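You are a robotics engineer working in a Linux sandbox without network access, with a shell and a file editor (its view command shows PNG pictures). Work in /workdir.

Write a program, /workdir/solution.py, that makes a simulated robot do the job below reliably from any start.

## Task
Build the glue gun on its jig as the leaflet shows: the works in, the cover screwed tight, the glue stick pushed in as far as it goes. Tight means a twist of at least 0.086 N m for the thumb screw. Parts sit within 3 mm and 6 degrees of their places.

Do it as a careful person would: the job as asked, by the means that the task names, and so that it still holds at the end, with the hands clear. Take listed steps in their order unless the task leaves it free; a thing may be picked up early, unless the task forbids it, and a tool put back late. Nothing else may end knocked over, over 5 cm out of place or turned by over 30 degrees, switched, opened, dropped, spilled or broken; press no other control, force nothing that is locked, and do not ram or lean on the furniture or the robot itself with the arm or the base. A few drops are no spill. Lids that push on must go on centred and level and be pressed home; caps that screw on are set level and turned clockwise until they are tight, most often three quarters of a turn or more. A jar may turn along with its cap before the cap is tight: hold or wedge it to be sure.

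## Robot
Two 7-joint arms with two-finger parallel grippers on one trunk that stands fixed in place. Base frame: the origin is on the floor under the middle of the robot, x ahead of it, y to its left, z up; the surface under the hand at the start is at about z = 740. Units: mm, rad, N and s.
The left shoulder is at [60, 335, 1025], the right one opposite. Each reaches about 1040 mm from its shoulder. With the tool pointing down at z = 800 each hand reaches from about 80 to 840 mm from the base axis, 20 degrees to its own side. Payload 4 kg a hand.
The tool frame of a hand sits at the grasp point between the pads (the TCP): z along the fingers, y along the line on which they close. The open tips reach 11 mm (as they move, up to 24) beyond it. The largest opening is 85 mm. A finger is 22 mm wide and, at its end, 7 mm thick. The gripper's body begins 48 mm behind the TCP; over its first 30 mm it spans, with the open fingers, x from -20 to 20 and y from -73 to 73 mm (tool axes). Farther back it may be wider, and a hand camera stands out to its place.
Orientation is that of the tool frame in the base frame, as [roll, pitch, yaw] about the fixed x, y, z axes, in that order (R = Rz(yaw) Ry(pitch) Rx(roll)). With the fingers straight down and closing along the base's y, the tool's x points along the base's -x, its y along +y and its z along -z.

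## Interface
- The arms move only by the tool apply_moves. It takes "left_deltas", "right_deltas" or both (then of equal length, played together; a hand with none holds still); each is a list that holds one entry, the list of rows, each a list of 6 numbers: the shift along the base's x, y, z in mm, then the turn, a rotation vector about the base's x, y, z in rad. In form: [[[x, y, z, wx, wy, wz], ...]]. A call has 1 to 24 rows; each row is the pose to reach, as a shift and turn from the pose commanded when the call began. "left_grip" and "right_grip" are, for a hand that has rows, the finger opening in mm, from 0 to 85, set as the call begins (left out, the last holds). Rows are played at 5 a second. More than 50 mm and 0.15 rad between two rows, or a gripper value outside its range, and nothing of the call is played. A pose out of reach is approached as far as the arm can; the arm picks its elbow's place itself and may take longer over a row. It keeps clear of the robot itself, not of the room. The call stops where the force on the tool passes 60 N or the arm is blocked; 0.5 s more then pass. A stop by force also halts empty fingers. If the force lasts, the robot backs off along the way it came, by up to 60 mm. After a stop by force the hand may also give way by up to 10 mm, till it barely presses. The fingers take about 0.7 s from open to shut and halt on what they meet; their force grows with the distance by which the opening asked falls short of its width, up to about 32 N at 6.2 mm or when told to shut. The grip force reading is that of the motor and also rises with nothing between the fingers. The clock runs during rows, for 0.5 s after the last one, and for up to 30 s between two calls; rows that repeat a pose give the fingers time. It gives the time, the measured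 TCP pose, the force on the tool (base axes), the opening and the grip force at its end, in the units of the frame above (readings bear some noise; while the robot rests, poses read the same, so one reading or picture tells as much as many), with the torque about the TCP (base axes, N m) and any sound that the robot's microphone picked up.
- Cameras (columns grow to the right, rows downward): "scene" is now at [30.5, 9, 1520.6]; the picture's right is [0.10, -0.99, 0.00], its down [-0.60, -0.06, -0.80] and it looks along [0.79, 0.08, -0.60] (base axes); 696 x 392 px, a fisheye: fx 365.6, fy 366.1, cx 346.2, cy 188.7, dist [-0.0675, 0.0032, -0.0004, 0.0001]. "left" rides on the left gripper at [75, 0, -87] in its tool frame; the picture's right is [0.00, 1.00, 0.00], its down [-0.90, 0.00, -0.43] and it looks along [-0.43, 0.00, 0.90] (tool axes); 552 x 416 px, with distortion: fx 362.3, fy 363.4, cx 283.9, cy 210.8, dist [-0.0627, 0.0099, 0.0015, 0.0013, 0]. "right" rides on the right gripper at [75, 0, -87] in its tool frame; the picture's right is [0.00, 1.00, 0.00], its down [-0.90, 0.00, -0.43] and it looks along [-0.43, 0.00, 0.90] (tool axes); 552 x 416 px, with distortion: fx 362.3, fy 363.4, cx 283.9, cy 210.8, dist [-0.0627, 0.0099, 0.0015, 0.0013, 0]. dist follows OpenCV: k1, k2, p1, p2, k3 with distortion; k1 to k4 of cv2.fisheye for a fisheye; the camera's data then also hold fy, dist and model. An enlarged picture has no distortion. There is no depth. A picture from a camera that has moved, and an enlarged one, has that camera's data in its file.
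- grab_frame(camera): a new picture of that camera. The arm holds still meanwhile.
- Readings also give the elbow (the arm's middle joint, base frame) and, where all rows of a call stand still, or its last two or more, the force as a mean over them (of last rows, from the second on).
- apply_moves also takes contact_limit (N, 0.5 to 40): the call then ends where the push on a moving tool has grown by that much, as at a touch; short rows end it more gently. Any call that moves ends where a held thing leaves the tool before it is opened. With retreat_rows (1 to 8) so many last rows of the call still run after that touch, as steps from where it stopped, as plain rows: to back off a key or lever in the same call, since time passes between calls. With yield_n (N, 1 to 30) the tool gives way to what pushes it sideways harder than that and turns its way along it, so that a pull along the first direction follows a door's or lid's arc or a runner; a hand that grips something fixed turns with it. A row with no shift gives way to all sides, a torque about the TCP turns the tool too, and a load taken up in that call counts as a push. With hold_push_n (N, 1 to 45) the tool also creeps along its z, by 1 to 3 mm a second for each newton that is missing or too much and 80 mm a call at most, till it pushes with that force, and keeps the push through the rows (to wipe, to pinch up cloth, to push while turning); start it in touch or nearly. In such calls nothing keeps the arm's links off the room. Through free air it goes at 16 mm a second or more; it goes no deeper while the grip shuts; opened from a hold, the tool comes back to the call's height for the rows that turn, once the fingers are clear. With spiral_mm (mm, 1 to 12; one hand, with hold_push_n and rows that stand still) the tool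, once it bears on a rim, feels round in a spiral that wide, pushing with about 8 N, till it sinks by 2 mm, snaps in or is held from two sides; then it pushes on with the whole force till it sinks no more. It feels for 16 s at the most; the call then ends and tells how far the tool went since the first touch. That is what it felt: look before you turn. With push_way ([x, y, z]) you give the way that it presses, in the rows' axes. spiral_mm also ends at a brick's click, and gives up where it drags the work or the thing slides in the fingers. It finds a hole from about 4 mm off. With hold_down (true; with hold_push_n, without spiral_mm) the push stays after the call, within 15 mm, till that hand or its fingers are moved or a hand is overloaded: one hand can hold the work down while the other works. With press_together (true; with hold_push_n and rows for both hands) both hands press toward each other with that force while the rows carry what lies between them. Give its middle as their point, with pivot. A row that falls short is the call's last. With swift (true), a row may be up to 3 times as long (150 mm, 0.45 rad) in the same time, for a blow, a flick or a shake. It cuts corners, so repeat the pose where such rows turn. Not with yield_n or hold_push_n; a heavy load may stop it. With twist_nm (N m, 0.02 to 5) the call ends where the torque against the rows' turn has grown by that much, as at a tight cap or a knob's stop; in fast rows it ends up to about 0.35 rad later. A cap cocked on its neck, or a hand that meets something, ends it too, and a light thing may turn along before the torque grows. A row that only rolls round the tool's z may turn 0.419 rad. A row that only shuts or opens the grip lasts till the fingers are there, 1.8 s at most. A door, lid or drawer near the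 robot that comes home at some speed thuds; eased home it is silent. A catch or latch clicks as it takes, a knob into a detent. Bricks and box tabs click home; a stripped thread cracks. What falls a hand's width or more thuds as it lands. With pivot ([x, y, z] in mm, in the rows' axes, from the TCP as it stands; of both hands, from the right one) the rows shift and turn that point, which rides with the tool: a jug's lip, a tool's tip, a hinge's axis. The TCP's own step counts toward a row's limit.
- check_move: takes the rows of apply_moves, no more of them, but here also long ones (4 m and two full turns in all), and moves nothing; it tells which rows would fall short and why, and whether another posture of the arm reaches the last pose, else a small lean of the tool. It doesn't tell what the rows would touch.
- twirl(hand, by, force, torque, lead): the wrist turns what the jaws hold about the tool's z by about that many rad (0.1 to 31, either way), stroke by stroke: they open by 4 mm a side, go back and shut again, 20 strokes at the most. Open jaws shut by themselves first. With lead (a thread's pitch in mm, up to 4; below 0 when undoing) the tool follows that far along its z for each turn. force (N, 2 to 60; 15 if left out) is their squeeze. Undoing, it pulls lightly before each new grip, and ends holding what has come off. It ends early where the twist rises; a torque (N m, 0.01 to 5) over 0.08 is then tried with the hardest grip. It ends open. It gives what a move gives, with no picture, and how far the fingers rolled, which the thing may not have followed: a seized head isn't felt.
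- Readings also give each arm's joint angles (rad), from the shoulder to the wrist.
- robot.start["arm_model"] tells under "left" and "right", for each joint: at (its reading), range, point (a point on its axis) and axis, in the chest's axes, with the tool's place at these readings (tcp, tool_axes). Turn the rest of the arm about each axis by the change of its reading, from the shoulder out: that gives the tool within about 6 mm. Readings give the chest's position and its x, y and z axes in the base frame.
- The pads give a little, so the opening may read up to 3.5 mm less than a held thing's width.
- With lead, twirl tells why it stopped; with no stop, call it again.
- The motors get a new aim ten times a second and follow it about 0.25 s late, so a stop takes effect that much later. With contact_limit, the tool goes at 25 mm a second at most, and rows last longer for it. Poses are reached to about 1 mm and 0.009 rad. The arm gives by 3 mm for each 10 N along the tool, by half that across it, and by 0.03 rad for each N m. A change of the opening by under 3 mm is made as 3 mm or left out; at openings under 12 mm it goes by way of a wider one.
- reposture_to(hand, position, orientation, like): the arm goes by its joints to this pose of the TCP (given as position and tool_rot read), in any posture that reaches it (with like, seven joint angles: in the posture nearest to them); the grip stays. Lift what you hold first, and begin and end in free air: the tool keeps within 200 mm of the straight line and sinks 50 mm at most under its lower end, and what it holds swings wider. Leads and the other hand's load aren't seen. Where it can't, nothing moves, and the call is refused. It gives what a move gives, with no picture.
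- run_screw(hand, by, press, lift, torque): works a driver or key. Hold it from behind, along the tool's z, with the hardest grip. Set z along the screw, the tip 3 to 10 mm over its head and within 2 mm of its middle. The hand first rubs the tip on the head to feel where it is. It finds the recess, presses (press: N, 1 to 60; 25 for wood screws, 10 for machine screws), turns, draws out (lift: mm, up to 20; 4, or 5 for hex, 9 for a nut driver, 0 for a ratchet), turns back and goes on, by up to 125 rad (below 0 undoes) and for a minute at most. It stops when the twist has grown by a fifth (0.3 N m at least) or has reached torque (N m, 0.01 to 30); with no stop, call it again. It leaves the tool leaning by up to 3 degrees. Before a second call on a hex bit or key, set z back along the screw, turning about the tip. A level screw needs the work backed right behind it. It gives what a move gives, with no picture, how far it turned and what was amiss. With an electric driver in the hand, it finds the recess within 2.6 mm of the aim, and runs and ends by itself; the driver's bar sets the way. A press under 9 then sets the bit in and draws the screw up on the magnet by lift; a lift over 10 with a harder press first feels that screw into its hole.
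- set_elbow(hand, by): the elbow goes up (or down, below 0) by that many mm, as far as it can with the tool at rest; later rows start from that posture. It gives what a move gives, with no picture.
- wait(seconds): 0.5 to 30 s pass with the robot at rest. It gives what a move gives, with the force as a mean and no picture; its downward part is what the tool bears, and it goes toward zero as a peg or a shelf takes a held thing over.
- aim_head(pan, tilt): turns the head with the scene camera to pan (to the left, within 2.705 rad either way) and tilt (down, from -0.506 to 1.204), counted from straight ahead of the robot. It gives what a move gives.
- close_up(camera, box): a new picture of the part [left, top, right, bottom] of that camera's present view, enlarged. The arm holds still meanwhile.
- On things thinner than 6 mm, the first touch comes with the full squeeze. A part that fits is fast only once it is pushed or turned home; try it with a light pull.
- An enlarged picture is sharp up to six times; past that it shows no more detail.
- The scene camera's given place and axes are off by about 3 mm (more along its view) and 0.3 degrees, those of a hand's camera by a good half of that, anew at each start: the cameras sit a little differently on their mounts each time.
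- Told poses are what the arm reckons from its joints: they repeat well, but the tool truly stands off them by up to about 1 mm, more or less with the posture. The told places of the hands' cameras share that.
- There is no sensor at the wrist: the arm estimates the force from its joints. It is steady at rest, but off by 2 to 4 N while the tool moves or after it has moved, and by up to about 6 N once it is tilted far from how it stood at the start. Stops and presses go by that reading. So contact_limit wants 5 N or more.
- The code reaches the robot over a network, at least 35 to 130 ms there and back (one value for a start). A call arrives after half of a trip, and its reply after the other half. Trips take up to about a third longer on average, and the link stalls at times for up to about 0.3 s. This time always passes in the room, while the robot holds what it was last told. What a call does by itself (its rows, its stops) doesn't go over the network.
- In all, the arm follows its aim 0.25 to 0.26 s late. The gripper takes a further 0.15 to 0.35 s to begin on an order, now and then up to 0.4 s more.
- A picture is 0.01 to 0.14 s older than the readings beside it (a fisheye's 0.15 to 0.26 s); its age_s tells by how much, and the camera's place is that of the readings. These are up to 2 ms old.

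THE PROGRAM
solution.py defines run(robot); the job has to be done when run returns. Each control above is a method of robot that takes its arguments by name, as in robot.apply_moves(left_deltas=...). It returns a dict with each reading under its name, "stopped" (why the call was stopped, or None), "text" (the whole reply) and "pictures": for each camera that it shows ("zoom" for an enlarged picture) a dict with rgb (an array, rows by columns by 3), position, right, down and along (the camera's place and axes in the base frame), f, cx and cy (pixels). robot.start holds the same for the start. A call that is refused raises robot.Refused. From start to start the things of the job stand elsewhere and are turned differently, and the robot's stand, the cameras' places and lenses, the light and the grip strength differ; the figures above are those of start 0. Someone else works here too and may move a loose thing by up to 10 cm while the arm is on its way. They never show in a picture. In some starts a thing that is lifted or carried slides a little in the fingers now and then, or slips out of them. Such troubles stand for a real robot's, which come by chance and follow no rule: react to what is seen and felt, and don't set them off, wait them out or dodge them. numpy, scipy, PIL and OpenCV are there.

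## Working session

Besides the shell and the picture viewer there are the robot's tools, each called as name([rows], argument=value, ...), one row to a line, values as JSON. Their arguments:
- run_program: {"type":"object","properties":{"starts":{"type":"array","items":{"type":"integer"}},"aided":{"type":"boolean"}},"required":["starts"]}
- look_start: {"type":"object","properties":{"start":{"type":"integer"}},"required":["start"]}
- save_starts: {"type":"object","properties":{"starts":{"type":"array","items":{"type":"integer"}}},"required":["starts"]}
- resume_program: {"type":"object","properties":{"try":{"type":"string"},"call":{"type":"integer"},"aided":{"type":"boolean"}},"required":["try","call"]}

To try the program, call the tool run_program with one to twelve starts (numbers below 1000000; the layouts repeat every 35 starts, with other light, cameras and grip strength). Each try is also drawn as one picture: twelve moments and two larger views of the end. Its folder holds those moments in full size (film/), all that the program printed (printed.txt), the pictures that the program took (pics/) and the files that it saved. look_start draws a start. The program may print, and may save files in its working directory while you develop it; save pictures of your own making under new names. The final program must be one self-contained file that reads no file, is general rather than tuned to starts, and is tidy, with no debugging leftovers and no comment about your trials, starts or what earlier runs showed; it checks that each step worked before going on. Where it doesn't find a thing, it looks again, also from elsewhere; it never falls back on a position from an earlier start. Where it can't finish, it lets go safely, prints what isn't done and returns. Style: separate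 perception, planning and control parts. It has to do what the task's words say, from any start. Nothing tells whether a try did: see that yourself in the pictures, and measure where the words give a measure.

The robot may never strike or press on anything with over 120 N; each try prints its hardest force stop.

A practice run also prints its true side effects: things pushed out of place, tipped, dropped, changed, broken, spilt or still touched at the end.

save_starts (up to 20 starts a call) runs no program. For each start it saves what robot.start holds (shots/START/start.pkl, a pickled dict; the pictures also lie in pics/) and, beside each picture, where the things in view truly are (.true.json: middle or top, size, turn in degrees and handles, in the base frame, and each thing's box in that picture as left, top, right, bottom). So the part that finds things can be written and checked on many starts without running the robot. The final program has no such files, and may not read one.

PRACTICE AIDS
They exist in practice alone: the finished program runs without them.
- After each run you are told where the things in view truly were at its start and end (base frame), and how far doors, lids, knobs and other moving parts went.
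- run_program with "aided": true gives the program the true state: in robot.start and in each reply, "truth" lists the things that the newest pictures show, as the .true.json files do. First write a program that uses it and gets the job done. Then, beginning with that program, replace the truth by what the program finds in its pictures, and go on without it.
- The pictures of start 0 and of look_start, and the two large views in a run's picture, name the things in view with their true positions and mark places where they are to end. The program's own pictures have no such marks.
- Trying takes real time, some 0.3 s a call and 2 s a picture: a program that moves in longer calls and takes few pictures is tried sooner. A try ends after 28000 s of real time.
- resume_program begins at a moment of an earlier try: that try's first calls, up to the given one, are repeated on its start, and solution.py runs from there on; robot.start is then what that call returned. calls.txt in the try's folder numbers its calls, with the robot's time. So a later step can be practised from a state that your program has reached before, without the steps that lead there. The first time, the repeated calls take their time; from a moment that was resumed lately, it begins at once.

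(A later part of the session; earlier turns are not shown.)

```bash
cd /workdir && cat src/60_control.py; sed -n 1,330p src/70_job.py
```

```text
# ======================================================================================
# Control: the cameras and the arms
# ======================================================================================


class Camera:
    def __init__(self, robot, name):
        self.robot, self.name = robot, name
        self.lens = robot.start["pictures"][name]
        self.size = np.array(self.lens["rgb"].shape[1::-1])
        self.correction, self.gain = np.eye(4), np.ones(3)

    def pixel_of(self, point, T):
        """Where a point lies in the plain picture when the camera stands at T, and its scale."""
        lens, local = self.lens, apply(inverse(T), point)
        ray = local[:2] / max(local[2], 1.0)
        radius = np.linalg.norm(ray) + 1e-9
        if lens["model"] == "fisheye":
            angle = np.arctan(radius)
            ray *= angle / radius * np.polyval([*lens["dist"][::-1], 1], angle ** 2)
        else:
            ray *= np.polyval([*lens["dist"][1::-1], 1], min(radius, 1) ** 2)
        place = ray * (lens["f"], lens["fy"]) + (lens["cx"], lens["cy"])
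        return place, lens["f"] / np.linalg.norm(local)

    def close_up(self, centre, radius, T, aspect):
        place, scale = self.pixel_of(centre, T)
        half = np.minimum(max(34, radius * scale) * np.array([aspect, 1]), self.size / 2 - 1)
        place = np.clip(place, half, self.size - 1 - half)
        frame = [int(value) for value in np.r_[place - half, place + half].round()]
        return self.robot.close_up(camera=self.name, box=frame)["pictures"]["zoom"]


class Head(Camera):
    def __init__(self, robot):
        super().__init__(robot, "scene")
        robot.aim_head(pan=0.0, tilt=0.85)
        self.pose = camera_pose(robot.grab_frame(camera="scene")["pictures"]["scene"])
        spot = np.array([400, 0, TABLE])
        self.gain = white_balance(self.look(spot, 400), spot, (50, 300))

    def look(self, centre, radius):
        return View(self.close_up(centre, radius, self.pose, 1.0), self.correction, self.gain)


class Arm(Camera):
    """An arm with its gripper and camera. aim is the pose that the robot was last told."""

    def __init__(self, robot, side):
        super().__init__(robot, side)
        self.side = side
        self.read(robot.start)
        self.aim, self.samples = self.pose, 6
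        self.mount = inverse(self.pose) @ camera_pose(self.lens)
        self.home = hand_pose((380, 430 * SIGNS[side], 1040), 65 * SIGNS[side])
        self.load = np.zeros((0, 3))
        self.height_errors = [0.5]

    def read(self, reply):
        turned = Rotation.from_euler("xyz", reply[self.side + "_tool_rot"]).as_matrix()
        self.pose = pose(turned, reply[self.side + "_position"])
        self.width = reply[self.side + "_width"]
        self.force = np.array(reply[self.side + "_wrist_force"])
        self.roll = -SIGNS[self.side] * np.degrees(reply[self.side + "_joint angles"][6])
        return reply["stopped"]

    def play(self, rows, grip=None, **options):
        options[self.side + "_deltas"] = [np.asarray(rows, float).tolist()]
        if grip is not None:
            options[self.side + "_grip"] = float(min(grip, 85))
        return self.read(self.robot.apply_moves(**options))

    def follow(self, poses, grip=None, free=False, **options):
        """Pass through the poses; returns why the robot stopped short, if it did."""
        for first in range(0, len(poses), 22):
            part, before = poses[first:first + 22], self.aim
            stopped = self.play([difference(T, before) for T in part], grip, **options)
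            self.aim = part[-1]
            (distance, angle), push = gap(self.pose, self.aim), np.linalg.norm(self.force)
            if stopped and "row's line" in stopped:
                passed = [T for A, B in zip([before, *part], part) for T in line(A, B, 0.1)]
                self.aim = min(passed, key=lambda T: np.hypot(*gap(T, self.pose)))
                self.samples = min(self.samples, 4)
            elif stopped or max(distance, 2 * angle) > (4 if free else 10 + 1.5 * push):
                self.aim, self.samples = self.pose, 1
            elif free and part[-1] is poses[-1]:
                self.samples = min(self.samples + 1, 12)
                self.aim = nudged(self.aim, difference(self.pose, self.aim) / self.samples)
            if stopped:
                return stopped
        return None

    def move(self, goal, step=20.0, **options):
        """Go straight to the goal."""
        return self.follow(line(self.aim, goal, step) + [goal], **options)

    def feel(self, poses, force):
        """Pass through the poses until something pushes back; returns whether it did.

        A stop that leaves no push behind was a jolt in the arm's own joints.
        """
        while True:
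            before = self.pose[:3, 3]
            if not self.follow(poses, contact_limit=force):
                return False
            way = self.pose[:3, 3] - before
            if np.linalg.norm(way) < 2 or self.force @ unit(way) < -3.5:
                return True
            poses = poses[np.argmin([gap(T, self.aim)[0] for T in poses]):]

    def touch(self, goal, force, step=3.0):
        """Go straight towards the goal until something pushes back; returns whether it did."""
        return self.feel(line(self.aim, goal, step), force)

    def withdraw(self):
        """Draw the fingers back along the pads, then up."""
        back = backed(self.aim, 12)
        self.follow(line(self.aim, back, 4) + line(back, moved(back, 25 * Z), 9))

    def travel(self, goal, ground, grip=None):
        """Go to the goal over everything on the table; returns whether the hand got there."""
        for _ in range(2):
            outline = np.vstack([*hand_skin(0, 85), self.load])
            route = plan_route(self.side, self.roll, self.aim, goal, outline, ground)
            if self.follow(route, grip, free=True):
                return False
            distance, angle = gap(self.pose, goal)
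            if distance < 4 and angle < 2:
                return True
        return False

    def bear_down(self, force):
        """Keep pushing down with a force until the hand is moved again."""
        self.play(np.zeros((8, 6)), hold_push_n=force, push_way=[0, 0, -1], hold_down=True)
        self.aim, self.samples = self.pose, 1

    def jaws(self, width):
        self.play([np.zeros(6)], width)
        return self.width

    def look(self, centre, radius):
        picture = self.close_up(centre, radius, self.pose @ self.mount, self.size[0] / self.size[1])
        view = View(picture, self.pose @ self.correction @ inverse(self.pose), self.gain)
        view.blockers = [(finger_shape(round(self.width)), self.pose, 0.5)]
        return view

    def calibrate(self):
        """Learn the camera's colour cast and its true place; returns how well that went."""
        spot = np.r_[self.pose[:2, 3], TABLE]
        self.gain = self.gain * white_balance(self.look(spot, 80), spot, (50, 50))
        self.correction, views, widths = np.eye(4), [], []
        for width in (44, 22):
            widths.append(self.jaws(width))
            view = self.look(apply(self.pose, 12 * Z), width / 2 + 8)
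            view.pose, view.blockers = inverse(self.pose) @ view.pose, []
            views.append(view)
        self.correction, share = mount_error(widths, views)
        return share


# ======================================================================================
# The job: looking
# ======================================================================================


class Stuck(Exception):
    """A step that cannot be done."""


class Bench:
    """The robot at its table: brings arms out and home, and looks for things."""

    def __init__(self, robot):
        self.robot, self.world = robot, World()
        self.arms = {side: Arm(robot, side) for side in SIGNS}
        self.arm, self.head = self.arms["left"], None

    def ground(self, *left_out):
        return Ground(self.world, *left_out)

    def park(self, *arms):
        for arm in arms:
            if gap(arm.pose, arm.home)[0] > 10:
                arm.travel(arm.home, self.ground())

    def other(self):
        """The arm that is not at work."""
        return next(arm for arm in self.arms.values() if arm is not self.arm)

    def use(self, side):
        """The arm of a side, with the other one out of its way."""
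        self.arm = self.arms[side]
        self.park(self.other())
        return self.arm

    def prepare(self):
        """Calibrate the cameras and find everything."""
        self.park(*self.arms.values())
        for arm in self.arms.values():
            for aside in (0, 120, 240):
                if aside:
                    arm.travel(moved(arm.home, -aside * SIGNS[arm.side] * Y), self.ground())
                if arm.calibrate() > 0.55:
                    break
            self.park(arm)
        self.head, housing = Head(self.robot), self.world["housing"]
        self.find_large_things()
        rough = housing.pose
        housing.pose = refine(housing.kind, rough, self.views_of(housing.centre, 230, 115), 13, 1.5, 0.3)
        housing.pose = moved(levelled(housing.pose), Z * (JIG_TOP - housing.pose[2, 3]))
        housing.placed = True
        self.head.correction = shift(*apply(housing.pose, housing.shape.centre) - apply(rough, housing.shape.centre))
        for thing in self.world.known(housing):
            thing.pose = self.head.correction @ thing.pose
        self.world["jig"].pose = housing.pose
        for side, arm in self.arms.items():
            sign = SIGNS[side]
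            arm.home[1, 3] = sign * min(sign * arm.home[1, 3], sign * self.world.middle[1] + 420)
        self.park(*self.arms.values())
        self.find_small_things()

    def find_large_things(self):
        world = self.world
        things = [world[name] for name in ("housing", "cover", "right board", "left board", "leaflet")]
        for thing in things:
            thing.pose = thing.pose if thing.placed else None
        world.clutter = []
        for middle, radius in (((620, 0), 560), ((680, 150), 420), ((680, -150), 420)):
            wide = self.head.look(np.r_[middle, JIG_TOP], radius)
            find_fixtures(world, wide, self.head.look)
            world.clutter = world.clutter or find_clutter(world, wide)
            if all(thing.pose is not None for thing in things):
                return
        missing = [thing.name for thing in things if thing.pose is None]
        if missing != ["cover"]:
            raise Stuck("found no " + ", no ".join(missing))

    def find_small_things(self):
        world = self.world
        loose = [t for t in world.things.values() if not t.placed and t.name not in (*FIXTURES, "cover")]
        rows = ([self.head.look(world.middle + (x, y, 0), 160) for y in range(-450, 451, 150)]
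                for x in (-40, -290, 150))
        find_parts(world, loose, rows)

    def survey(self, _):
        """Find all loose things anew with the head camera."""
        self.park(*self.arms.values())
        self.find_large_things()
        self.find_small_things()

    def scan(self, part):
        """Search the table for a part with the hand cameras."""
        spots = itertools.product((360, 180, 0, -180, -360), (50, -110, -250))
        find_parts(self.world, [part], (self.views_of(self.world.middle + (x, y, 0), 290, 150, 1)
                                        for y, x in spots))

    def views_of(self, point, distance, radius, count=2):
        """Pictures of a point that one hand takes from different sides."""
        ground = self.ground()
        costs = {side: plan_view(side, arm.aim, point, distance, [], ground)[1]
                 - 2 * (arm is self.arm) for side, arm in self.arms.items()}
        arm, views, eyes = self.use(min(costs, key=costs.get)), [], []
        for _ in range(count + 2):
            goal, cost = plan_view(arm.side, arm.aim, point, distance, eyes, ground)
            if len(views) < count and np.isfinite(cost):
                eyes.append(apply(goal, CAMERA))
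                arm.travel(goal, ground, 85)
                view = arm.look(point, radius)
                view.pose = moved(view.pose, Z * np.median(arm.height_errors))
                views += [view] * bool(view.off_centre(point) < 0.3)
        return views

    def inspect(self, part):
        """Measure a part and what lies around it from near by; returns whether it is there."""
        world, spot, rise = self.world, part.centre, None
        if part.name == "stick" and world.uppermost.overlaps(part.shape, part.pose):
            spot = apply(world["housing"].pose, (105, 0, BORE))
        views = self.views_of(spot, *((230, 115) if part.shape.reach > 60 else (180, 55)))
        if not views:
            return False
        anchor = world["jig"] if part.name == "cover" else world.uppermost
        if anchor in world.near(spot, 40):
            rise = remeasure_anchor(world, anchor, spot, views)
        T = measure_part(world, part, views)
        if T is None:
            return False
        part.pose, part.sure = T, True
        for thing in world.known(part):
            if not (thing.sure or thing.placed or thing.name in FIXTURES) and thing.overlaps(part.shape, T):
                thing.pose = None
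        flat = lying_flat(world, part) if rise is None else None
        if flat is not None:
            part.pose, rise = flat, apply(flat, part.shape.centre)[2] - part.centre[2]
        if rise is not None:
            self.arm.height_errors.append(np.median(self.arm.height_errors) + rise)
        remeasure_around(world, part, views)
        return True

    def gauge_gun(self):
        """Measure anew where the gun lies."""
        gun = self.world.uppermost
        remeasure_anchor(self.world, gun, gun.centre, self.views_of(gun.centre, 250, 130))

    def locate(self, part):
        """Measure a part where it was last seen, or else search for it."""
        if part.pose is not None and self.inspect(part):
            return
        for search in (self.survey, self.scan) * 2:
            part.pose = None
            search(part)
            for guess in part.guesses[:3]:
                part.pose, part.sure = guess, False
                if self.inspect(part):
                    return
        part.pose = None
        raise Stuck(f"the {part.name} is nowhere to be seen")


# ======================================================================================
# The job: handling
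# ======================================================================================

HOVER = 30.0


class Handler:
    """Picks parts up, puts them in or down, and works on them."""

    def __init__(self, bench):
        self.bench, self.world = bench, bench.world
        self.part = self.in_hand = self.width = None

    @property
    def arm(self):
        return self.bench.arm

    def straddle(self, part, transfer):
        """Bring the open fingers round a part; returns its pose in the hand if that worked."""
        arm, shape = self.bench.use(transfer.side), part.shape
        T, others = transfer.start, self.world.blockers(part, part.centre)
        above = moved(backed(T @ transfer.grasp, 12), 23 * Z)
        if not arm.travel(above, self.bench.ground(), transfer.opening):
            return None
        view = arm.look(apply(T @ transfer.grasp, 15 * Z), min(25 + shape.reach, 90))
        T = fit(shape, T, [view], (1, 1, 0.3, 0.01, 0.01, 1 / shape.reach), NEAR_REACHES, others)
        part.quality = evidence(shape, T, [view], others), gap(T, transfer.start)
        if evidence(shape, T, [view], others)[0] < 0.3:
            return None
        hand = T @ transfer.grasp
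        arm.feel(line(arm.aim, backed(hand, 12), 5) + line(backed(hand, 12), hand, 3), 9)
        x, _, z = apply(inverse(hand), arm.pose[:3, 3])
        if np.hypot(x, z) < 2.5:
            return shift(-x, 0, -z) @ inverse(transfer.grasp)
        self.arm.withdraw()
        return None

    def pick(self, part, transfer):
        """Grip a part and lift it; returns whether it came along."""
        in_hand = self.straddle(part, transfer)
        if in_hand is not None:
            width = self.arm.jaws(0)
            if abs(width - transfer.width) < 1.5 or transfer.end is None and width > 3:
                self.part, self.width = part, round(width, 0) if transfer.end is None else transfer.width
                self.note_grip(in_hand)
                self.arm.move(moved(self.arm.aim, 25 * Z), 8)
                if self.holds():
                    return True
            self.release(transfer.opening)
        part.sure = False
        return False

    def note_grip(self, in_hand):
        self.in_hand, self.arm.load = in_hand, apply(in_hand, self.part.shape.corners)

    def holds(self):
        """Whether the part is still between the fingers; if so, its pose is brought up to date."""
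        there = abs(self.arm.width - self.width) < 3
        if there:
            self.part.pose = self.arm.pose @ self.in_hand
        return there

    def release(self, opening):
        self.arm.jaws(opening)
        self.part, self.arm.load = None, np.zeros((0, 3))
        self.arm.withdraw()

    def hand_for(self, T):
        """The hand pose that brings the held part to T."""
        return T @ inverse(self.in_hand)

    def carry(self, T):
        """Take the held part to T; returns whether it got there."""
        return self.arm.travel(self.hand_for(T), self.bench.ground(self.part)) and self.holds()

    def sight(self, anchor, goal, doubt):
        """Hover over a goal, and measure the held part and its anchor in the same picture.

        The cover hovers to one side, as it would hide the housing.
        Returns the goal as corrected, or None if the part cannot be brought there.
        """
        arm, part = self.arm, self.part
        aside = 70 * SIGNS[arm.side] * Y * bool(anchor and part.name == "cover")
        if not self.carry(moved(goal, HOVER * Z + aside)):
            return None
        point = apply(arm.pose, 15 * Z) - 0.4 * HOVER * Z
        view = arm.look(point, min(30 + part.shape.reach, 90))
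        part.pose = measure_held(part, arm.pose, view, doubt)
        self.note_grip(inverse(arm.pose) @ part.pose)
        if anchor:
            tie = inverse(anchor.pose) @ goal
            remeasure_anchor(self.world, anchor, point, [view])
            goal = anchor.pose @ tie
        hand = self.hand_for(goal)[None]
        ground = self.bench.ground(part)
        cost = (ground.cramp(moved(hand, 2 * Z), self.width, self.width + 1)
                + ground.strain(arm.side, moved(hand, 20 * Z) @ shift(z=8)))
        return goal if np.isfinite(cost).all() else None

    def lower(self, T, beyond):
        """Lower the held part until it touches or is beyond T; returns how far above T it is."""
        arm, hand = self.arm, self.hand_for(T)
        arm.touch(pose(arm.aim[:3, :3], np.r_[arm.aim[:2, 3], hand[2, 3] - beyond]), 9)
        return arm.pose[2, 3] - hand[2, 3]

    def wiggle(self, pivot):
        """Feel around with the part barely pressed down, so that it can drop in."""
        arm, degrees = self.arm, min(3, 120 / self.part.shape.reach)
        base = moved(arm.aim, Z * (arm.pose[2, 3] - arm.aim[2, 3] - 0.5))
        offsets = [shift(*pivot) @ turn(Z, degrees * k) @ shift(*-pivot) for k in (0, 0.5, -0.5, 1, -1)]
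        offsets += [shift(*point) for point in circle(0 * Z, Z, 2.6, 8)] + [np.eye(4)]
        arm.follow([offset @ base for offset in offsets for _ in range(2)])

    def insert(self, goal):
        """Lower the held part into its opening, trying spot after spot; returns if it went in."""
        arm, hand, name = self.arm, self.hand_for(goal), self.part.kind.name
        entry, level = ENTRIES[name], HOVER - 4
        search = Search(apply(hand, CAMERA) - goal[:3, 3], entry.play)
        for _ in range(7):
            arm.move(moved(hand, search.next_aim() + level * Z), 10)
            tried, height = (arm.pose - hand)[:3, 3] * (1, 1, 0), self.lower(goal, 2)
            if entry.inside < height < entry.caught and name != "screw" and self.holds():
                self.wiggle(goal[:3, 3])
                height = self.lower(goal, 2)
            if height <= entry.inside or not self.holds():
                break
            search.missed(tried, height < entry.caught)
            level = max(entry.free, height + 2.5)
            arm.move(moved(arm.aim, Z * (hand[2, 3] + level - arm.aim[2, 3])), 5)
        return height <= entry.inside

    def put(self, transfer):
        """Put the held part where the transfer ends; returns whether it found its way there."""
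        arm, goal = self.arm, transfer.end
        for attempt in range(3):
            goal = self.sight(transfer.anchor, goal, attempt > 0)
            if goal is None:
                break
            if not transfer.anchor:
                arm.move(moved(self.hand_for(goal), (HOVER - 4) * Z))
                self.lower(goal, 0.5)
            there = not transfer.anchor or self.insert(goal)
            if not self.holds():
                break
            if there:
                self.release(opening_for(self.width, True))
                return True
        self.lay_down()
        return False

    @contextmanager
    def jig_held(self):
        """Hold the jig down with the free hand, so that a push on the gun does not slide it."""
        bench, helper, gun = self.bench, self.bench.other(), self.world["housing"].pose
        ground = bench.ground(self.part)
        _, hand = plan_press(apply(gun, JIG_HOLD), ground, [helper.side], gun[:3, 0])
        if helper.travel(moved(hand, 10 * Z), ground, 0) and helper.touch(moved(hand, -8 * Z), 8, 2):
            helper.bear_down(25)
        try:
            yield
        finally:
            helper.withdraw()
            bench.park(helper)

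    def feed(self, transfer):
        """Thread the held stick into the rear of the gun; returns whether it went in."""
        housing, aloft = self.world["housing"], shift(-105, 0, 6)
        tie = inverse(housing.pose) @ transfer.end
        if self.sight(self.world["cover"], housing.pose @ aloft @ tie, True) is not None:
```

```bash
cd /workdir && sed -n 330,645p src/70_job.py; cat dev/dbg.py
```

```text
        if self.sight(self.world["cover"], housing.pose @ aloft @ tie, True) is not None:
            start, way = housing.pose @ tie, -housing.pose[:3, 0]
            if self.carry(start):
                with self.jig_held():
                    if self.thread(self.hand_for(start), way):
                        self.drive(moved(self.hand_for(start), (STICK_OUT - STICK_HOME) * way), way)
                        return True
        self.lay_down()
        return False

    def thread(self, hand, way):
        """Feel for the opening with the stick's tip, and push it through the guide."""
        arm = self.arm
        for offset in (0 * Z, *circle(0 * Z, way, 4.4, 6), *circle(0 * Z, way, 9, 8)):
            start, depth = moved(hand, offset), np.inf
            arm.move(start, 6)
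            for force in (10, 18, 26):
                if depth > STICK_OUT - GUIDE_MOUTH and self.holds():
                    arm.touch(moved(start, (50 + force) * way), force, 3)
                    depth = (arm.pose - start)[:3, 3] @ way
                    if depth > 45 and self.holds():
                        return True
            if not self.holds():
                break
            arm.move(start, 6)
        return False

    def drive(self, home, way):
        """Push the held stick on until it stops, the hand then being at home, and let it go."""
        arm = self.arm
        arm.move(moved(home, way * (way @ (arm.aim - home)[:3, 3])), 2)
        for force in (13, 18, 24, 30):
            before = arm.pose
            arm.touch(moved(home, (10 + force) * way), force, 3 if force < 15 else 2)
            short = way @ (home - arm.pose)[:3, 3]
            if not self.holds() or short < -4 or short < 3 and gap(arm.pose, before)[0] < 1.5:
                break
        arm.move(moved(arm.aim, way * (way @ (arm.pose - arm.aim)[:3, 3])))
        self.release(opening_for(self.width, True))

    def push_stick(self, stick, transfer):
        """Grip the stick where it juts out of the gun, and push it further in."""
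        in_hand = self.straddle(stick, transfer)
        if in_hand is not None:
            with self.jig_held():
                self.arm.jaws(0)
                self.part, self.width, self.in_hand = stick, transfer.width, in_hand
                self.drive(self.hand_for(transfer.end), -self.world["housing"].pose[:3, 0])

    def lay_down(self):
        """Set whatever the hand holds down on a free spot, the same way up."""
        part = self.part
        if self.holds():
            T = plan_rest(self.world, part, self.arm.side, self.in_hand, self.width)
            if self.carry(moved(T, HOVER * Z)):
                self.lower(T, 8)
        if not self.holds():
            T = self.arm.pose @ self.in_hand
            below = Relief(self.world.bodies(part), 0.0).under(apply(T, part.shape.points))
            part.pose = part.kind.resting(T, np.percentile(below, 80))
        part.sure = False
        self.release(self.width + 15)

    def press(self, side, hand, force):
        """Press down with the shut fingers from a hand pose."""
        arm = self.bench.use(side)
        if arm.travel(moved(hand, 8 * Z), self.bench.ground(), 0):
            arm.touch(moved(hand, -30 * Z), force, 2)
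            self.arm.withdraw()

    def swing(self, part, transfer):
        """Push a part that turns on a pin to where the transfer ends, between the open fingers."""
        if self.straddle(part, transfer) is not None:
            self.arm.move(transfer.end @ transfer.grasp, 1.5)
            self.arm.withdraw()

    def stroke(self, point, first, degrees):
        """Turn a screw clockwise, let go and swing back; returns whether the fingers held it."""
        arm, upright = self.arm, first[2, 2] < -0.9999
        angles = np.linspace(0, degrees, int(np.ceil(degrees / (22 if upright else 8))) + 1)
        poses = [shift(*point) @ turn(Z, -angle) @ shift(*-point) @ first for angle in angles]
        held = abs(arm.jaws(0) - 16) < 2 and not arm.follow(poses[1:]) and abs(arm.width - 16) < 2
        arm.jaws(25)
        return held and not arm.follow(poses[-2::-1] + [first])

    def turn_screw(self, screw, boss, count):
        """Give a screw count turns; returns whether it then stands still under a full grip."""
        world, ground = self.world, self.bench.ground(screw)
        cover = world["cover"]
        point = apply(cover.pose, (*boss, 0))
        strokes = plan_strokes(point, ground, self.arm.side)
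        if strokes is None:
            raise Stuck(f"no hand can turn the {screw.name}")
        arm = self.bench.use(strokes.side)

        def look():
            view = arm.look(point + HEAD * Z, 42)
            remeasure_anchor(world, cover, point, [view])
            return knurl_phase(view, apply(cover.pose, (*boss, HEAD)))

        if not arm.travel(moved(strokes.first, 20 * Z), self.bench.ground(), 25):
            return False
        look()
        first = moved(strokes.first, apply(cover.pose, (*boss, 0)) - point)
        point, phases = apply(cover.pose, (*boss, 0)), []
        arm.move(moved(first, 18 * Z))
        arm.touch(first, 9)
        sweeps = [strokes.sweep] * int(np.ceil(360 * count / strokes.sweep))
        if gap(arm.pose, first)[0] < 2.5 and all(self.stroke(point, first, s) for s in sweeps):
            screw.pose = world["housing"].pose @ screw_at(boss, 0)
            phases = [look() for _ in range(2) if self.stroke(point, first, 50)]
        self.arm.withdraw()
        return len(phases) == 2 and alike(*phases) > 0.5


# ======================================================================================
# The job: its steps
# ======================================================================================


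class Job:
    def __init__(self, robot):
        self.bench = Bench(robot)
        self.world, self.hands = self.bench.world, Handler(self.bench)

    @property
    def gun(self):
        return self.world["housing"].pose

    def error(self, part, place):
        """The shift and the turn (degrees) by which a part is off a place, in the gun's frame."""
        T = part.kind.nearest(inverse(self.gun) @ part.pose, place)
        return np.split(difference(T, place) * np.repeat([1, 180 / np.pi], 3), 2)

    def within(self, part, place, aside, above, degrees):
        offset, turned = self.error(part, place)
        return np.hypot(*offset[:2]) < aside and offset[2] < above and np.linalg.norm(turned) < degrees

    def bring(self, part, places, done, put=None, sides=tuple(SIGNS)):
        """Move a part to places in the gun's frame until done() holds; returns the tries made."""
        bench, shunned = self.bench, {side: [] for side in SIGNS}
        part.placed = False
        for tries in range(14):
            bench.locate(part)
            if done():
                part.placed = True
                return tries
            goal = Place([self.gun @ place for place in places], self.world.uppermost, sides)
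            ground, side = bench.ground(part), bench.arm.side
            transfer = (plan_transfer(part.kind, part.pose, goal, stages_for(self.world, part),
                                      ground, side, shunned)
                        or plan_scoop(part, ground, side, shunned))
            if transfer is None:
                part.pose = None if tries % 2 else part.pose
                part.sure = False
            elif not self.hands.pick(part, transfer):
                shunned[transfer.side].append(transfer.start @ transfer.grasp)
            elif transfer.end is None:
                self.hands.lay_down()
            elif not (put if put and transfer.final else self.hands.put)(transfer):
                shunned[transfer.side].append(transfer.end @ transfer.grasp)
        raise Stuck(f"the {part.name} does not get to its place")

    def fit_work(self, name):
        """Put one of the works into the housing; returns whether it had to be moved."""
        part, seat = self.world[name], seat_of(name)
        above, degrees = {"cell": (7, 10), "trigger": (1.8, 25)}.get(name, (1.6, 5))
        tries = self.bring(part, [shift(z=4.5 * (name == "cell")) @ seat],
                           lambda: self.within(part, seat, 2.2, above, degrees))
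        if name == "cell":
            self.press_cell()
        if name == "trigger":
            self.align_trigger(3.5)
        return tries > 0

    def press_cell(self):
        cell, seat = self.world["cell"], seat_of("cell")
        for force in (22, 32, 40, 40, 40, None):
            if self.within(cell, seat, 2.2, 1.2, 2):
                return
            if force:
                T = cell.kind.nearest(cell.pose, self.gun @ seat)
                point = apply(T, (0, np.clip(600 * T[2, 1], -22, 22), 0)) + 9 * Z
                sides = self.bench.arm.side, self.bench.other().side
                side, hand = plan_press(point, self.bench.ground(cell), sides)
                self.hands.press(side, hand, force)
                cell.pose = self.gun @ seat
                self.bench.locate(cell)
        raise Stuck("the cell does not go home")

    def align_trigger(self, tolerance):
        """Swing the trigger on its pin until it points as the leaflet shows."""
        bench, trigger, seat = self.bench, self.world["trigger"], seat_of("trigger")
        shunned = {side: [] for side in SIGNS}
        for attempt in range(8):
            angle = self.error(trigger, seat)[1][2]
            if abs(angle) < tolerance + 0.25 * attempt:
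                return
            goal = nudged(trigger.pose, np.r_[0, 0, 0, -Z * np.radians(angle + 2.2 * np.sign(angle))])
            transfer = plan_transfer(LEVER, trigger.pose, Place([goal]), [],
                                     bench.ground(trigger), bench.arm.side, shunned, True)
            if transfer:
                self.hands.swing(trigger, transfer)
                shunned[transfer.side].append(transfer.start @ transfer.grasp)
            bench.inspect(trigger)
        raise Stuck("the trigger stays askew")

    def check_works(self):
        for _ in range(4):
            if not any([self.fit_work(name) for name in WORKS]):
                return
        raise Stuck("the works do not stay in their places")

    def fit_cover(self):
        bench, cover, seat = self.bench, self.world["cover"], shift(z=COVER_TOP)

        def make_ready():
            bench.locate(cover)
            if np.linalg.norm(cover.centre - self.world["housing"].centre) > 160:
                self.check_works()

        def put(transfer):
            if self.hands.put(transfer):
                return True
            make_ready()
            return False

        def seated():
            heights = apply(cover.pose, np.c_[BOSSES, np.zeros(3)])[:, 2] - JIG_TOP - COVER_TOP
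            cover.heights = heights
            return self.within(cover, seat, 4, 3, 3) and heights.max() < 1.5

        make_ready()
        self.bring(cover, [seat], seated, put)
        cover.pose = moved(levelled(cover.pose), Z * (JIG_TOP + COVER_TOP - cover.pose[2, 3]))
        cover.placed = False
        self.world.move(self.world["housing"], cover.pose @ inverse(seat))
        cover.placed = True

    def fit_screw(self, screw, boss):
        seat, still = screw_at(boss, 0), False
        for _ in range(8):
            self.bring(screw, [screw_at(boss, LET_GO)], lambda: self.within(screw, seat, 5, 12, 20))
            rise = self.error(screw, seat)[0][2]
            if still and rise < 2.5:
                return
            still = self.hands.turn_screw(screw, boss, np.clip(rise / PITCH + 0.6, 0.8, 7))
        raise Stuck(f"the {screw.name} does not get tight")

    def fit_stick(self):
        bench, stick, home = self.bench, self.world["stick"], stick_at(STICK_HOME)
        shunned, sides = {side: [] for side in SIGNS}, ["left" if self.gun[1, 0] > 0 else "right"]

        def entered():
            offset, turned = self.error(stick, stick_at(0))
            return offset[0] < 60 and np.hypot(*offset[1:]) < 9 and np.linalg.norm(turned) < 9

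        for _ in range(4):
            self.bring(stick, [stick_at(STICK_OUT), stick_at(20), home], entered, self.hands.feed, sides)
            if self.error(stick, home)[0][0] < 1.8:
                return
            transfer = plan_transfer(stick.kind, stick.pose, Place([self.gun @ home], None, sides), [],
                                     bench.ground(stick), bench.arm.side, shunned, True)
            if transfer:
                self.hands.push_stick(stick, transfer)
        raise Stuck("the stick does not go home")

    def finish(self):
        if not any(self.bench.inspect(self.world["trigger"]) for _ in range(3)):
            raise Stuck("the trigger is not to be seen")
        self.align_trigger(2.5)

    def steps(self):
        yield "the survey of the table", self.bench.prepare
        for name in WORKS:
            yield "the " + name, partial(self.fit_work, name)
        yield "the cover", self.fit_cover
        for screw, boss in zip(self.world.screws, BOSSES):
            yield "the " + screw.name, partial(self.fit_screw, screw, boss)
        yield "the glue stick", self.fit_stick
        yield "the last check of the trigger", self.finish

    def trouble_with(self, action):
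        """Carry out an action; returns what kept it from its end, if anything did."""
        try:
            action()
        except Exception as reason:
            return reason
        return None

    def let_go(self):
        if self.hands.part:
            self.hands.lay_down()
        self.bench.park(*self.bench.arms.values())

    def run(self):
        steps, failures = list(self.steps()), 0
        while steps and failures < 2:
            trouble = self.trouble_with(steps[0][1])
            if trouble:
                failures += 1
                self.trouble_with(self.let_go)
                self.trouble_with(self.bench.gauge_gun)
            else:
                steps, failures = steps[1:], 0
        if steps:
            print(f"Stopped: {trouble}. Not done:", ", ".join(name for name, _ in steps))
        self.trouble_with(self.let_go)


def run(robot):
    Job(robot).run()


# ---- development hooks ----
import time, pickle, traceback, resource, base64, zlib
np.set_printoptions(precision=1, suppress=True, linewidth=200)
cv2.setNumThreads(1)
LOG = open("log.txt", "w"); REC = open("rec.pkl", "wb"); CLOCK = [0.0, 0]; PICS = []; JOB = []; T0 = time.time(); RESUME = None; LAST = None
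def d6(A, B): return difference(A, B) * [1, 1, 1, 57.3, 57.3, 57.3]
def fmt(x):
    if isinstance(x, (tuple, list)): return "(" + " ".join(map(fmt, x)) + ")"
    return "%.2f" % x if isinstance(x, (float, np.floating)) else str(x)
def log(*a): print("%4d c%d" % tuple(CLOCK), *map(fmt, a), file=LOG, flush=True)
def note(view, items, tag):
    im = (np.clip(view.light * 1.3, 0, 1) ** (1 / 2.2) * 255).astype(np.uint8)
    for shape, T in items:
        t = Trace(view, shape, T)
        for u, o in zip(view.project(t.points), t.outline): cv2.circle(im, (int(u[0] * 16), int(u[1] * 16)), 12, (255, 0, 255) if o else (0, 255, 255), -1, cv2.LINE_AA, 4)
    cv2.putText(im, "%d %s" % (len(PICS), tag), (5, 20), 0, .7, (255, 0, 0), 2); cv2.imwrite("n%03d.jpg" % len(PICS), im[..., ::-1]); PICS.append(tag); return "n%d" % (len(PICS) - 1)
def hook(owner, name):
    def deco(f):
        orig = owner[name] if isinstance(owner, dict) else getattr(owner, name)
        g = lambda *a, **k: f(orig, *a, **k)
        if isinstance(owner, dict): owner[name] = g
        else: setattr(owner, name, g)
    return deco
def snap(w): return {n: (t.pose, t.sure, t.placed, list(t.guesses)) for n, t in w.things.items()}, [sh.solids[0].corners for sh, _ in w.clutter]
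def record(what, views, **k):
    pickle.dump(dict(what=what, call=CLOCK[1], side=JOB[0].bench.arm.side, world=snap(JOB[0].world), views=[dict(jpg=v.jpg, gain=v.gain, pose=v.pose, focal=v.focal, middle=v.middle, hand=getattr(v, "hand", None)) for v in views], **k), REC); REC.flush()
@hook(View, "__init__")
def _(f, s, picture, correction, gain): f(s, picture, correction, gain); s.jpg, s.gain = cv2.imencode(".jpg", picture["rgb"], [cv2.IMWRITE_JPEG_QUALITY, 98, cv2.IMWRITE_JPEG_SAMPLING_FACTOR, cv2.IMWRITE_JPEG_SAMPLING_FACTOR_444])[1], gain
@hook(Arm, "look")
def _(f, s, *a): v = f(s, *a); v.hand = s.pose, s.width; return v
class Spy:
    def __init__(self, robot): self._r = robot
    def __getattr__(self, n):
        f = getattr(self._r, n)
        if not callable(f) or n == "Refused": return f
        def g(**k):
            CLOCK[1] += 1; r = f(**k); CLOCK[0] = r.get("time", CLOCK[0])
            extra = [l for l in r["text"].split("\n") if l and not l.startswith(("left", "right", "time", "chest", "head", "stopped")) and n == "apply_moves"]
            extra = [l for l in extra if "so far" not in l]
            if r.get("stopped") and ("contact_limit" not in k or "row's line" not in r["stopped"]) or any("sound" in l or "heard" in l for l in extra): log("   !", n, str(r.get("stopped"))[:110], [l[:110] for l in extra])
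            for side in SIGNS:
                if side + "_deltas" in k or k.get("hand") == side: print(CLOCK[1], side, *r[side + "_position"], *r[side + "_tool_rot"], *r[side + "_elbow"], *r[side + "_joint angles"], file=TRC, flush=True)
            return r
        return g
TRC = open("trace.txt", "w")
G = globals()
@hook(G, "measure_part")
def _(f, w, p, views):
    record("part", views, name=p.name); before = p.centre; T = f(w, p, views); P = p.pose if T is None else T
    log("  measure", p.name, "ok" if T is not None else "NOTFOUND", p.quality, "at", apply(P, p.shape.centre), "moved", apply(P, p.shape.centre) - before, "up", P[2, :3].round(2).tolist(), [note(v, [(p.shape, P)], p.name) for v in views]); return T
@hook(G, "measure_held")
def _(f, p, hand, view, doubt):
    record("held", [view], name=p.name, doubt=doubt); T = f(p, hand, view, doubt); d = d6(inverse(hand) @ T, inverse(hand) @ p.pose); log("  held", p.quality, d, note(view, [(p.shape, T)], "held " + p.name)); return T
@hook(G, "remeasure_anchor")
def _(f, w, a, point, views):
    record("anchor", views, name=a.name, point=point); P = a.pose; r = f(w, a, point, views); log("  anchor", a.name, a.quality, d6(a.pose, P)[[0, 1, 5]], "rise", r, note(views[0], [(a.shape, a.pose)], "anchor") if a.quality[0] < .5 else ""); return r
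@hook(G, "sightings")
def _(f, w, parts, views): record("find", views, names=[p.name for p in parts]); return f(w, parts, views)
@hook(G, "find_parts")
def _(f, w, parts, batches):
    f(w, parts, batches); sc = lambda T: int(next(s for s, _, P in find_parts.found if P is T))
    log("find_parts", [(p.name, p.centre.round(), [sc(T) for T in p.guesses[:3]]) for p in parts if p.pose is not None], *(["MISSING", p.name] for p in parts if p.pose is None))
@hook(G, "find_large")
def _(f, t, *a): f(t, *a); log("find_large", t.name, [apply(T, t.shape.centre).round() for T in t.guesses] or "MISSING")
@hook(G, "plan_scoop")
def _(f, *a): p = f(*a); log(" SCOOP", p and (p.side, p.width, p.cost)); return p
@hook(G, "plan_transfer")
def _(f, kind, *a):
    t = time.process_time(); p = f(kind, *a); tl = lambda T: int(np.degrees(np.arccos(min(1, -(T @ p.grasp)[2, 2]))))
    if p is None: record("noplan", [], name=kind.name, T=a[0], goal=a[1].poses)
    log(" plan", kind.name, p and (p.side, p.width, "final" if p.final else "stage", p.cost, tl(p.start), tl(p.end)) or "NONE", "%.1fs" % (time.process_time() - t)); return p
@hook(G, "plan_strokes")
def _(f, *a): p = f(*a); log(" strokes", p and (p.side, p.sweep, p.tilt)); return p
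@hook(G, "knurl_phase")
def _(f, view, top): record("knurl", [view], top=top); note(view, [], "knurl"); return f(view, top)
@hook(G, "alike")
def _(f, a, b): r = f(a, b); log("  alike", r, np.linalg.norm(a), np.linalg.norm(b), "n%d" % (len(PICS) - 1)); return r
@hook(Handler, "pick")
def _(f, s, part, tr):
    part.quality = None; r = f(s, part, tr); log(" pick" if r else " PICK FAILED", part.quality, "width", s.arm.width, "" if r else s.arm.last); return r
@hook(Arm, "jaws")
def _(f, s, w):
    r = f(s, w)
    if w == 0: s.last = r
    return r
Arm.last = None
@hook(Handler, "stroke")
def _(f, s, *a):
    r = f(s, *a)
    if not r: log("  STROKE FAILED", s.arm.last, s.arm.width)
    return r
@hook(Handler, "lower")
def _(f, s, T, b):
    h = f(s, T, b); log("  lower", h, "xy", d6(s.arm.pose, s.hand_for(T))[[0, 1, 3, 4, 5]], "F", s.arm.force); return h
@hook(Handler, "lay_down")
def _(f, s): log(" LAY DOWN", s.arm.width); return f(s)
TRACE = [False]
@hook(Arm, "follow")
def _(f, s, poses, *a, **k):
    r = f(s, poses, *a, **k)
    if TRACE[0] and not k.get("free"): log("    at", apply(inverse(JOB[0].gun), s.pose[:3, 3]), "F", s.force, "stop" if r else "")
    return r
for _n in ("press", "drive", "swing", "thread"):
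    @hook(Handler, _n)
    def _(f, s, *a, _n=_n): log(" " + _n); TRACE[0] = True; r = f(s, *a); TRACE[0] = False; return r
@hook(Arm, "feel")
def _(f, s, poses, force):
    c = CLOCK[1]; r = f(s, poses, force)
    if CLOCK[1] - c > int(np.ceil(len(poses) / 22)): log("   feel again", CLOCK[1] - c, r, s.force)
    return r
@hook(Search, "__init__")
def _(f, s, sight, play): f(s, sight, play); s.u = unit(sight * (1, 1, 0)); s.n = 0; s.el = np.degrees(np.arccos(unit(sight)[2]))
@hook(Search, "next_aim")
def _(f, s):
    a = f(s); s.n += 1
    if s.n > 1: log("  peck", s.n, "toward camera %.1f aside %.1f" % (a @ s.u, a @ np.cross(Z, s.u)), "ray", s.el)
    return a
@hook(Arm, "bear_down")
def _(f, s, force): p = s.pose; f(s, force); log("  bear down", s.side, d6(s.pose, p), "F", s.force, "tilt", np.degrees(np.arccos(-s.pose[2, 2])))
@hook(Job, "error")
def _(f, s, p, place):
    e = f(s, p, place); key = (CLOCK[1], p.name)
    if np.linalg.norm(e[0]) < (160 if p.name == "stick" else 25) and key != getattr(s, "key", None): s.key = key; log("  error", p.name, e, getattr(p, "heights", ""))
    return e
@hook(Arm, "travel")
def _(f, s, goal, *a):
    r = f(s, goal, *a)
    if not r: log("  TRAVEL SHORT", s.side, d6(s.pose, goal), "goal", goal[:3, 3], np.array(posture(s.side, goal)), "roll", s.roll)
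    return r
@hook(Arm, "calibrate")
def _(f, s): r = f(s); log("calibrate", s.side, r, d6(s.correction, np.eye(4)), s.gain); return r
@hook(Job, "trouble_with")
def _(f, s, action):
    r = f(s, action)
    if r:
        log("TROUBLE", "".join(traceback.format_exception(r))[-600:] if not isinstance(r, Stuck) else r)
        if not isinstance(r, Stuck) or not RETRY: raise r
    return r
RETRY = False
def slim(c): return {k: (dict(v, rgb=None) if k == "lens" else v) for k, v in c.__dict__.items() if k != "robot"}
@hook(Job, "steps")
def _(f, s):
    steps = list(f(s)); names = [n for n, _ in steps]
    for name, step in steps[names.index(RESUME["name"]) + 1 if RESUME else 0:names.index(LAST) + 1 if LAST else None]:
        def g(name=name, step=step):
            log("==", name); step(); b = s.bench
            pickle.dump(dict(name=name, clock=list(CLOCK), world=snap(s.world), arms={k: slim(a) for k, a in b.arms.items()}, head=slim(b.head), side=b.arm.side), open("state%d.pkl" % CLOCK[1], "wb"))
        yield name, g
def revive(cls, d, robot): o = cls.__new__(cls); o.__dict__.update(d); o.robot = robot; return o
def make_job(robot):
    if not RESUME: return Job(robot)
    job = Job.__new__(Job); b = job.bench = Bench.__new__(Bench); b.robot, b.world = robot, World(); CLOCK[:] = RESUME["clock"]
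    b.arms = {k: revive(Arm, d, robot) for k, d in RESUME["arms"].items()}; b.arm, b.head = b.arms[RESUME["side"]], revive(Head, RESUME["head"], robot)
    for n, v in RESUME["world"][0].items(): t = b.world[n]; t.pose, t.sure, t.placed, t.guesses = v
    b.world.clutter = [(Shape([Solid(*np.split(c, 2), 0.0, "table")], (), 1000), np.eye(4)) for c in RESUME["world"][1]]
    job.world, job.hands = b.world, Handler(b); return job
def run(robot):
    job = make_job(Spy(robot)); JOB.append(job)
    try: G.get("experiment", Job.run)(job)
    except Exception: print(traceback.format_exc()[-300:])
    log("== end"); print("t %d calls %d real %d cpu %d MB %d" % (*CLOCK, time.time() - T0, time.process_time(), resource.getrusage(0).ru_maxrss / 1024))
```

```bash
cd /workdir && cat dev/q21.py; echo ------; cat dev/q16.py; echo ------; cat dev/lib.py; echo -----; cat tmp/ed1.py | head -20
```

```text
src=open('/workdir/dev/q20.py').read().split("def one(item)")[0]; exec(src)
SH={r:cover_with(r) for r in (0,.4,.8,1.2)}
def one(item):
    run,c,hand,k,h,a=item; W=world_of(h['world']); x=W[h['name']]; v=views_in(h)[0]; H=v.hand[0]
    T=measure_held(x,H,v,h['doubt']); after=inverse(H)@T; x.pose=T
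    cov=W['cover']; P=cov.pose; hole0=apply(P,(*BOSSES[k],0)); u=unit((apply(hand,CAMERA)-hole0)*(1,1,0))
    ray=np.degrees(np.arccos(unit(v.eye-hole0)[2]))
    others=[(t.shape,t.pose,.5) for t in W.near(a['point'],110,cov) if t.shape.bottom(t.pose)>cov.shape.bottom(P)+1 and t.name!='leaflet']
    out=[]
    for r,s in SH.items():
        F=fit(s,P,[v],(1,1,1,.001,.001,.01),NEAR_REACHES,others); out.append([(apply(hand@after,(0,0,-17))-apply(F,(*BOSSES[k],0)))@u,evidence(s,F,[v],others)[0],P[2,3]-F[2,3]])
    return ray,out
if __name__=='__main__':
    from multiprocessing import Pool
    R=Pool(2).map(one,D)
    for lo,hi in((0,45),(45,99)):
        G=np.array([r[1] for r in R if lo<=r[0]<hi]); print(lo,len(G)); print(G.mean(0).T,G.std(0).T[0])
------
exec(open('/workdir/dev/lib.py').read())
from multiprocessing import Pool
import re
cv2.setNumThreads(1)
names=sys.argv[2].split(','); pat=sys.argv[1]
def one(run):
    out=[]; L=open('/workdir/runs/%s/log.txt'%run).read().split('\n'); seen={}
    for r in records(run):
        if r['what']=='part' and r['name'].split()[0] in names:
            W=world_of(r['world']); x=W[r['name']]
            if not W['cover'].placed and x.name=='trigger' and 'all' not in names: continue
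            seen[x.name]=seen.get(x.name,0)+1
            if seen[x.name]>7: continue
            old=[l for l in L if ' c%d '%r['call'] in l and 'measure' in l][0]; m=re.search(r'(ok|NOTFOUND) \((.*?)\) at \[(.*?)\]',old)
            t=time.time(); T=measure_part(W,x,views_in(r)); c=None if T is None else apply(T,x.shape.centre)
            same=(T is None)==(m[1]!='ok') and (T is None or np.abs(c-np.array(m[3].split(),float)).max()<1)
            g=inverse(W['housing'].pose)
            if not same or T is None or x.quality[0]<.5: out.append('%s c%d %s old %s (%s) %s | new %s %s %s %.0fs'%(run[4:],r['call'],x.name,m[1],m[2],apply(g,np.array(m[3].split(),float)).round(1),np.round(x.quality,2),None if T is None else apply(g,c).round(1),None if T is None else T[2,:3].round(2),time.time()-t))
    return '\n'.join(out+['%s %s'%(run,seen)])
with Pool(2) as p: print(*[x for x in p.map(one,[os.path.basename(d) for d in sorted(glob.glob('/workdir/runs/'+pat))],1) if x],sep='\n')
------
import glob,pickle,sys,time,os
for _f in sorted(glob.glob('/workdir/src/*.py')): exec(compile(open(_f).read(),_f,'exec'))
sys.path.insert(0,"/workdir/dev"); import vz
np.set_printoptions(precision=3,suppress=True,linewidth=160)
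def toolpose(p): return pose(Rotation.from_euler('xyz',p['rpy']).as_matrix(),p['tcp'])
def rgb(view): return (np.clip(view.light,0,1)**(1/2.2)*255).astype(np.uint8)
def drawv(view,items,scale=1,others=()):
    im=cv2.resize(rgb(view),None,fx=scale,fy=scale,interpolation=cv2.INTER_CUBIC)
    for shape,T in items:
        t=Trace(view,shape,T,others)
        for u,o in zip((view.project(t.points)+.5)*scale-.5,t.outline): cv2.circle(im,(int(u[0]*16),int(u[1]*16)),12,(255,0,255) if o else (0,255,255),-1,cv2.LINE_AA,4)
    return im
TN = {"sleeve": "red stick sleeve", "carriage": "white feed carriage", "guide": "black stick guide", "heater": "heater", "pilot light": "pilot light module", "switch": "power switch",
      "trigger": "glue gun trigger", "cell": "battery cell", "screw": "thumb screw", "stick": "long glue stick", "charging module": "charging module", "housing": "glue gun housing", "cover": "glue gun cover"}
def mkview(r,gain=1):
    P=r['pose']; v=View(dict(right=P[:3,0],down=P[:3,1],along=P[:3,2],position=P[:3,3],f=r['focal'],cx=r['middle'][0],cy=r['middle'][1],rgb=cv2.imdecode(r['png'],1)),np.eye(4),gain)
    if r['cam']!='scene' and r['tag']!='cal': v.blockers=[(finger_shape(round(r['width'])),r['hand'],.5)]
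    v.tag,v.cam,v.centre=r['tag'],r['cam'],r.get('centre'); return v
def datafiles(): return {int(f.split('_start')[1].split('/')[0]):f for f in sorted(glob.glob('/workdir/runs/*/data.pkl'))}
def load(s):
    d=pickle.load(open(datafiles()[s],'rb'))
    if s==19:
        from_=pickle.load(open('/workdir/data/fix19.pkl','rb'))
        for r in d['views']:
            if r['cam']=='left' and r['tag']!='cal': r['pose']=r['hand']@from_@inverse(r['hand'])@r['pose']
    g={}; w=mkview(d['views'][0]); g['scene']=white_balance(w,np.array([400,0,740.]),(50,300))
    for cam in SIGNS: g[cam]=np.array(TABLE_TONE)/np.median(mkview([r for r in d['views'] if r['cam']==cam and r['tag']=='cal'][1]).light[20:200,230:320].reshape(-1,3),0)
    return [mkview(r,g[r['cam']]) for r in d['views']],d['truth']
def d6(A, B): return difference(A, B) * [1, 1, 1, 57.3, 57.3, 57.3]
def records(run):
    f=open('/workdir/runs/%s/rec.pkl'%run,'rb')
    while True:
        try: yield pickle.load(f)
        except (EOFError,pickle.UnpicklingError): return
def world_of(snap):
    w=World()
    for n,v in snap[0].items(): t=w[n]; t.pose,t.sure,t.placed=v[:3]; t.guesses=[g for g in v[3] if np.shape(g)==(4,4)]
    w.clutter=[(Shape([Solid(*np.split(c,2),0.0,"table")],(),1000),np.eye(4)) for c in snap[1]]; return w
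def views_in(r):
    out=[]
    for d in r['views']:
        P=d['pose']; v=View(dict(right=P[:3,0],down=P[:3,1],along=P[:3,2],position=P[:3,3],f=d['focal'],cx=d['middle'][0],cy=d['middle'][1],rgb=cv2.imdecode(d['jpg'],1)),np.eye(4),d['gain'])
        v.hand=d['hand']
        if v.hand: v.blockers=[(finger_shape(round(v.hand[1])),v.hand[0],.5)]
        out.append(v)
    return out
import json
def picview(run,n,gain=1):
    d=json.load(open('/workdir/runs/%s/pics/%03d_zoom.json'%(run,n))); d['rgb']=cv2.imread('/workdir/runs/%s/pics/%03d_zoom.png'%(run,n))[...,::-1]
    return View(d,np.eye(4),gain)
def wide_of(run):
    n=int(sorted(glob.glob('/workdir/runs/%s/pics/*_scene.png'%run))[1].split('/')[-1][:3])
    g=white_balance(picview(run,n+1),np.array([400,0,740.]),(50,300)); return picview(run,n+2,g)
-----
import re
def sub(path, old, new, count=1):
    s = open(path).read()
    assert s.count(old) >= 1, (path, old)
    assert count != 1 or s.count(old) == 1, (path, old, s.count(old))
    open(path, "w").write(s.replace(old, new))
def cut(path, start, end, new=""):
    s = open(path).read(); i = s.index(start); j = s.index(end, i + 1) if end else len(s)
    open(path, "w").write(s[:i] + new + s[j:])
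```

```bash
cd /workdir && cat dev/q20.py; ls data; ls runs | tail -30
```

```text
exec(open('/workdir/dev/lib.py').read())
import re
cv2.setNumThreads(1)
def collect():
    D=[]
    for d in sorted(glob.glob('/workdir/runs/0[34][90]_start*')):
        run=d.split('/')[-1]
        if run[:3] not in('039','040'): continue
        tr={int(l.split()[0]):np.array(l.split()[2:8],float) for l in open(d+'/trace.txt')}
        want={}; step=''
        for l in open(d+'/log.txt'):
            if ' == ' in l: step=l
            if ' plan ' in l: final='final' in l
            c=int(l.split()[1][1:]) if len(l.split())>1 and re.match(r'c\d+$',l.split()[1]) else None
            if '  held' in l: held=c
            if 'LAY' in l: held=None
            if '  lower' in l and 'screw' in step and final and held and float(l.split('lower ')[1].split()[0])<-.5:
                want[held]=(pose(Rotation.from_euler('xyz',tr[c][3:]).as_matrix(),tr[c][:3]),int(step.split()[-1])-1)
        R={}
        for r in records(run):
            if r['what'] in('held','anchor') and r['call'] in want: R.setdefault(r['call'],[]).append(r)
        D+=[(run,c,*want[c],*R[c]) for c in R if len(R[c])==2]
    pickle.dump(D,open('/workdir/data/screws.pkl','wb'))
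if not os.path.exists('/workdir/data/screws.pkl'): collect()
D=pickle.load(open('/workdir/data/screws.pkl','rb'))
def cover_with(r):
    s=cover_shape(); marks=[hole((x,y,0),Z,5.3) for x,y in BOSSES]+[hole((23.5,-21,0),Z,8.7),label(47,-24,10.8,10.8),label(-10,4,40,13),label(52.5,-87.1,24,66,10.5)]+[label(-70+6*i,0,2,16,-15) for i in range(5)]
    return Shape([prism(OUTLINE[p],WALL_TOP-COVER_TOP,0,"yellow",r) for p in PIECES],marks,2.0)
def one(item):
    run,c,hand,k,h,a=item; W=world_of(h['world']); x=W[h['name']]; v=views_in(h)[0]; H=v.hand[0]
    before=inverse(H)@x.pose; T=measure_held(x,H,v,h['doubt']); after=inverse(H)@T; x.pose=T
    cov=W['cover']; P=cov.pose; hole0=apply(P,(*BOSSES[k],0)); u=unit((apply(hand,CAMERA)-hole0)*(1,1,0)); w=np.cross(Z,u)
    ray=np.degrees(np.arccos(unit(v.eye-hole0)[2]))
    others=[(t.shape,t.pose,.5) for t in W.near(a['point'],110,cov) if t.shape.bottom(t.pose)>cov.shape.bottom(P)+1 and t.name!='leaflet']
    holes={'prior':hole0}
    for name,zs in(('fit',1),('zfix',.02)):
        F=fit(cov.shape,moved(P,-.45*Z),[v],(1,1,zs,.001,.001,.01),NEAR_REACHES,others); holes[name]=apply(F,(*BOSSES[k],0))
    tips={n:apply(hand@G,(0,0,-17)) for n,G in(('pick',before),('held',after))}
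    return run,c,ray,{(tn,hn):np.array([(t-q)@u,(t-q)@w]) for tn,t in tips.items() for hn,q in holes.items()},P[2,3]-holes['fit'][2]
if __name__=='__main__':
    from multiprocessing import Pool
    R=Pool(2).map(one,D)
    for lo,hi in((0,45),(45,72),(72,99)):
        G=[r for r in R if lo<=r[2]<hi]; print('ray',lo,hi,len(G))
        for key in (G[0][3] if G else ()):
            e=np.array([r[3][key] for r in G]); print('  ',key,'mean',e.mean(0).round(2),'sd',e.std(0).round(2))
    for r in R:
        if r[2]>45: print(r[0],r[1],'%.0f'%r[2],*['%5.1f'%r[3][k][0] for k in r[3]],'rise %.1f'%r[4])
colours.pkl
fix19.pkl
h13.pkl
hcal.pkl
hfit.pkl
hfit2.pkl
obs.pkl
pfit.pkl
poses.pkl
screws.pkl
worlds.pkl
worlds2.pkl
037_start6
037_start8
038_start0
038_start14
038_start15
038_start19
038_start2
038_start4
038_start6
038_start8
039_start0
039_start1
039_start14
039_start15
039_start19
039_start2
039_start3
039_start4
039_start5
039_start6
039_start7
039_start8
040_start1
040_start14
040_start15
040_start2
040_start3
040_start5
040_start7
040_start8
```

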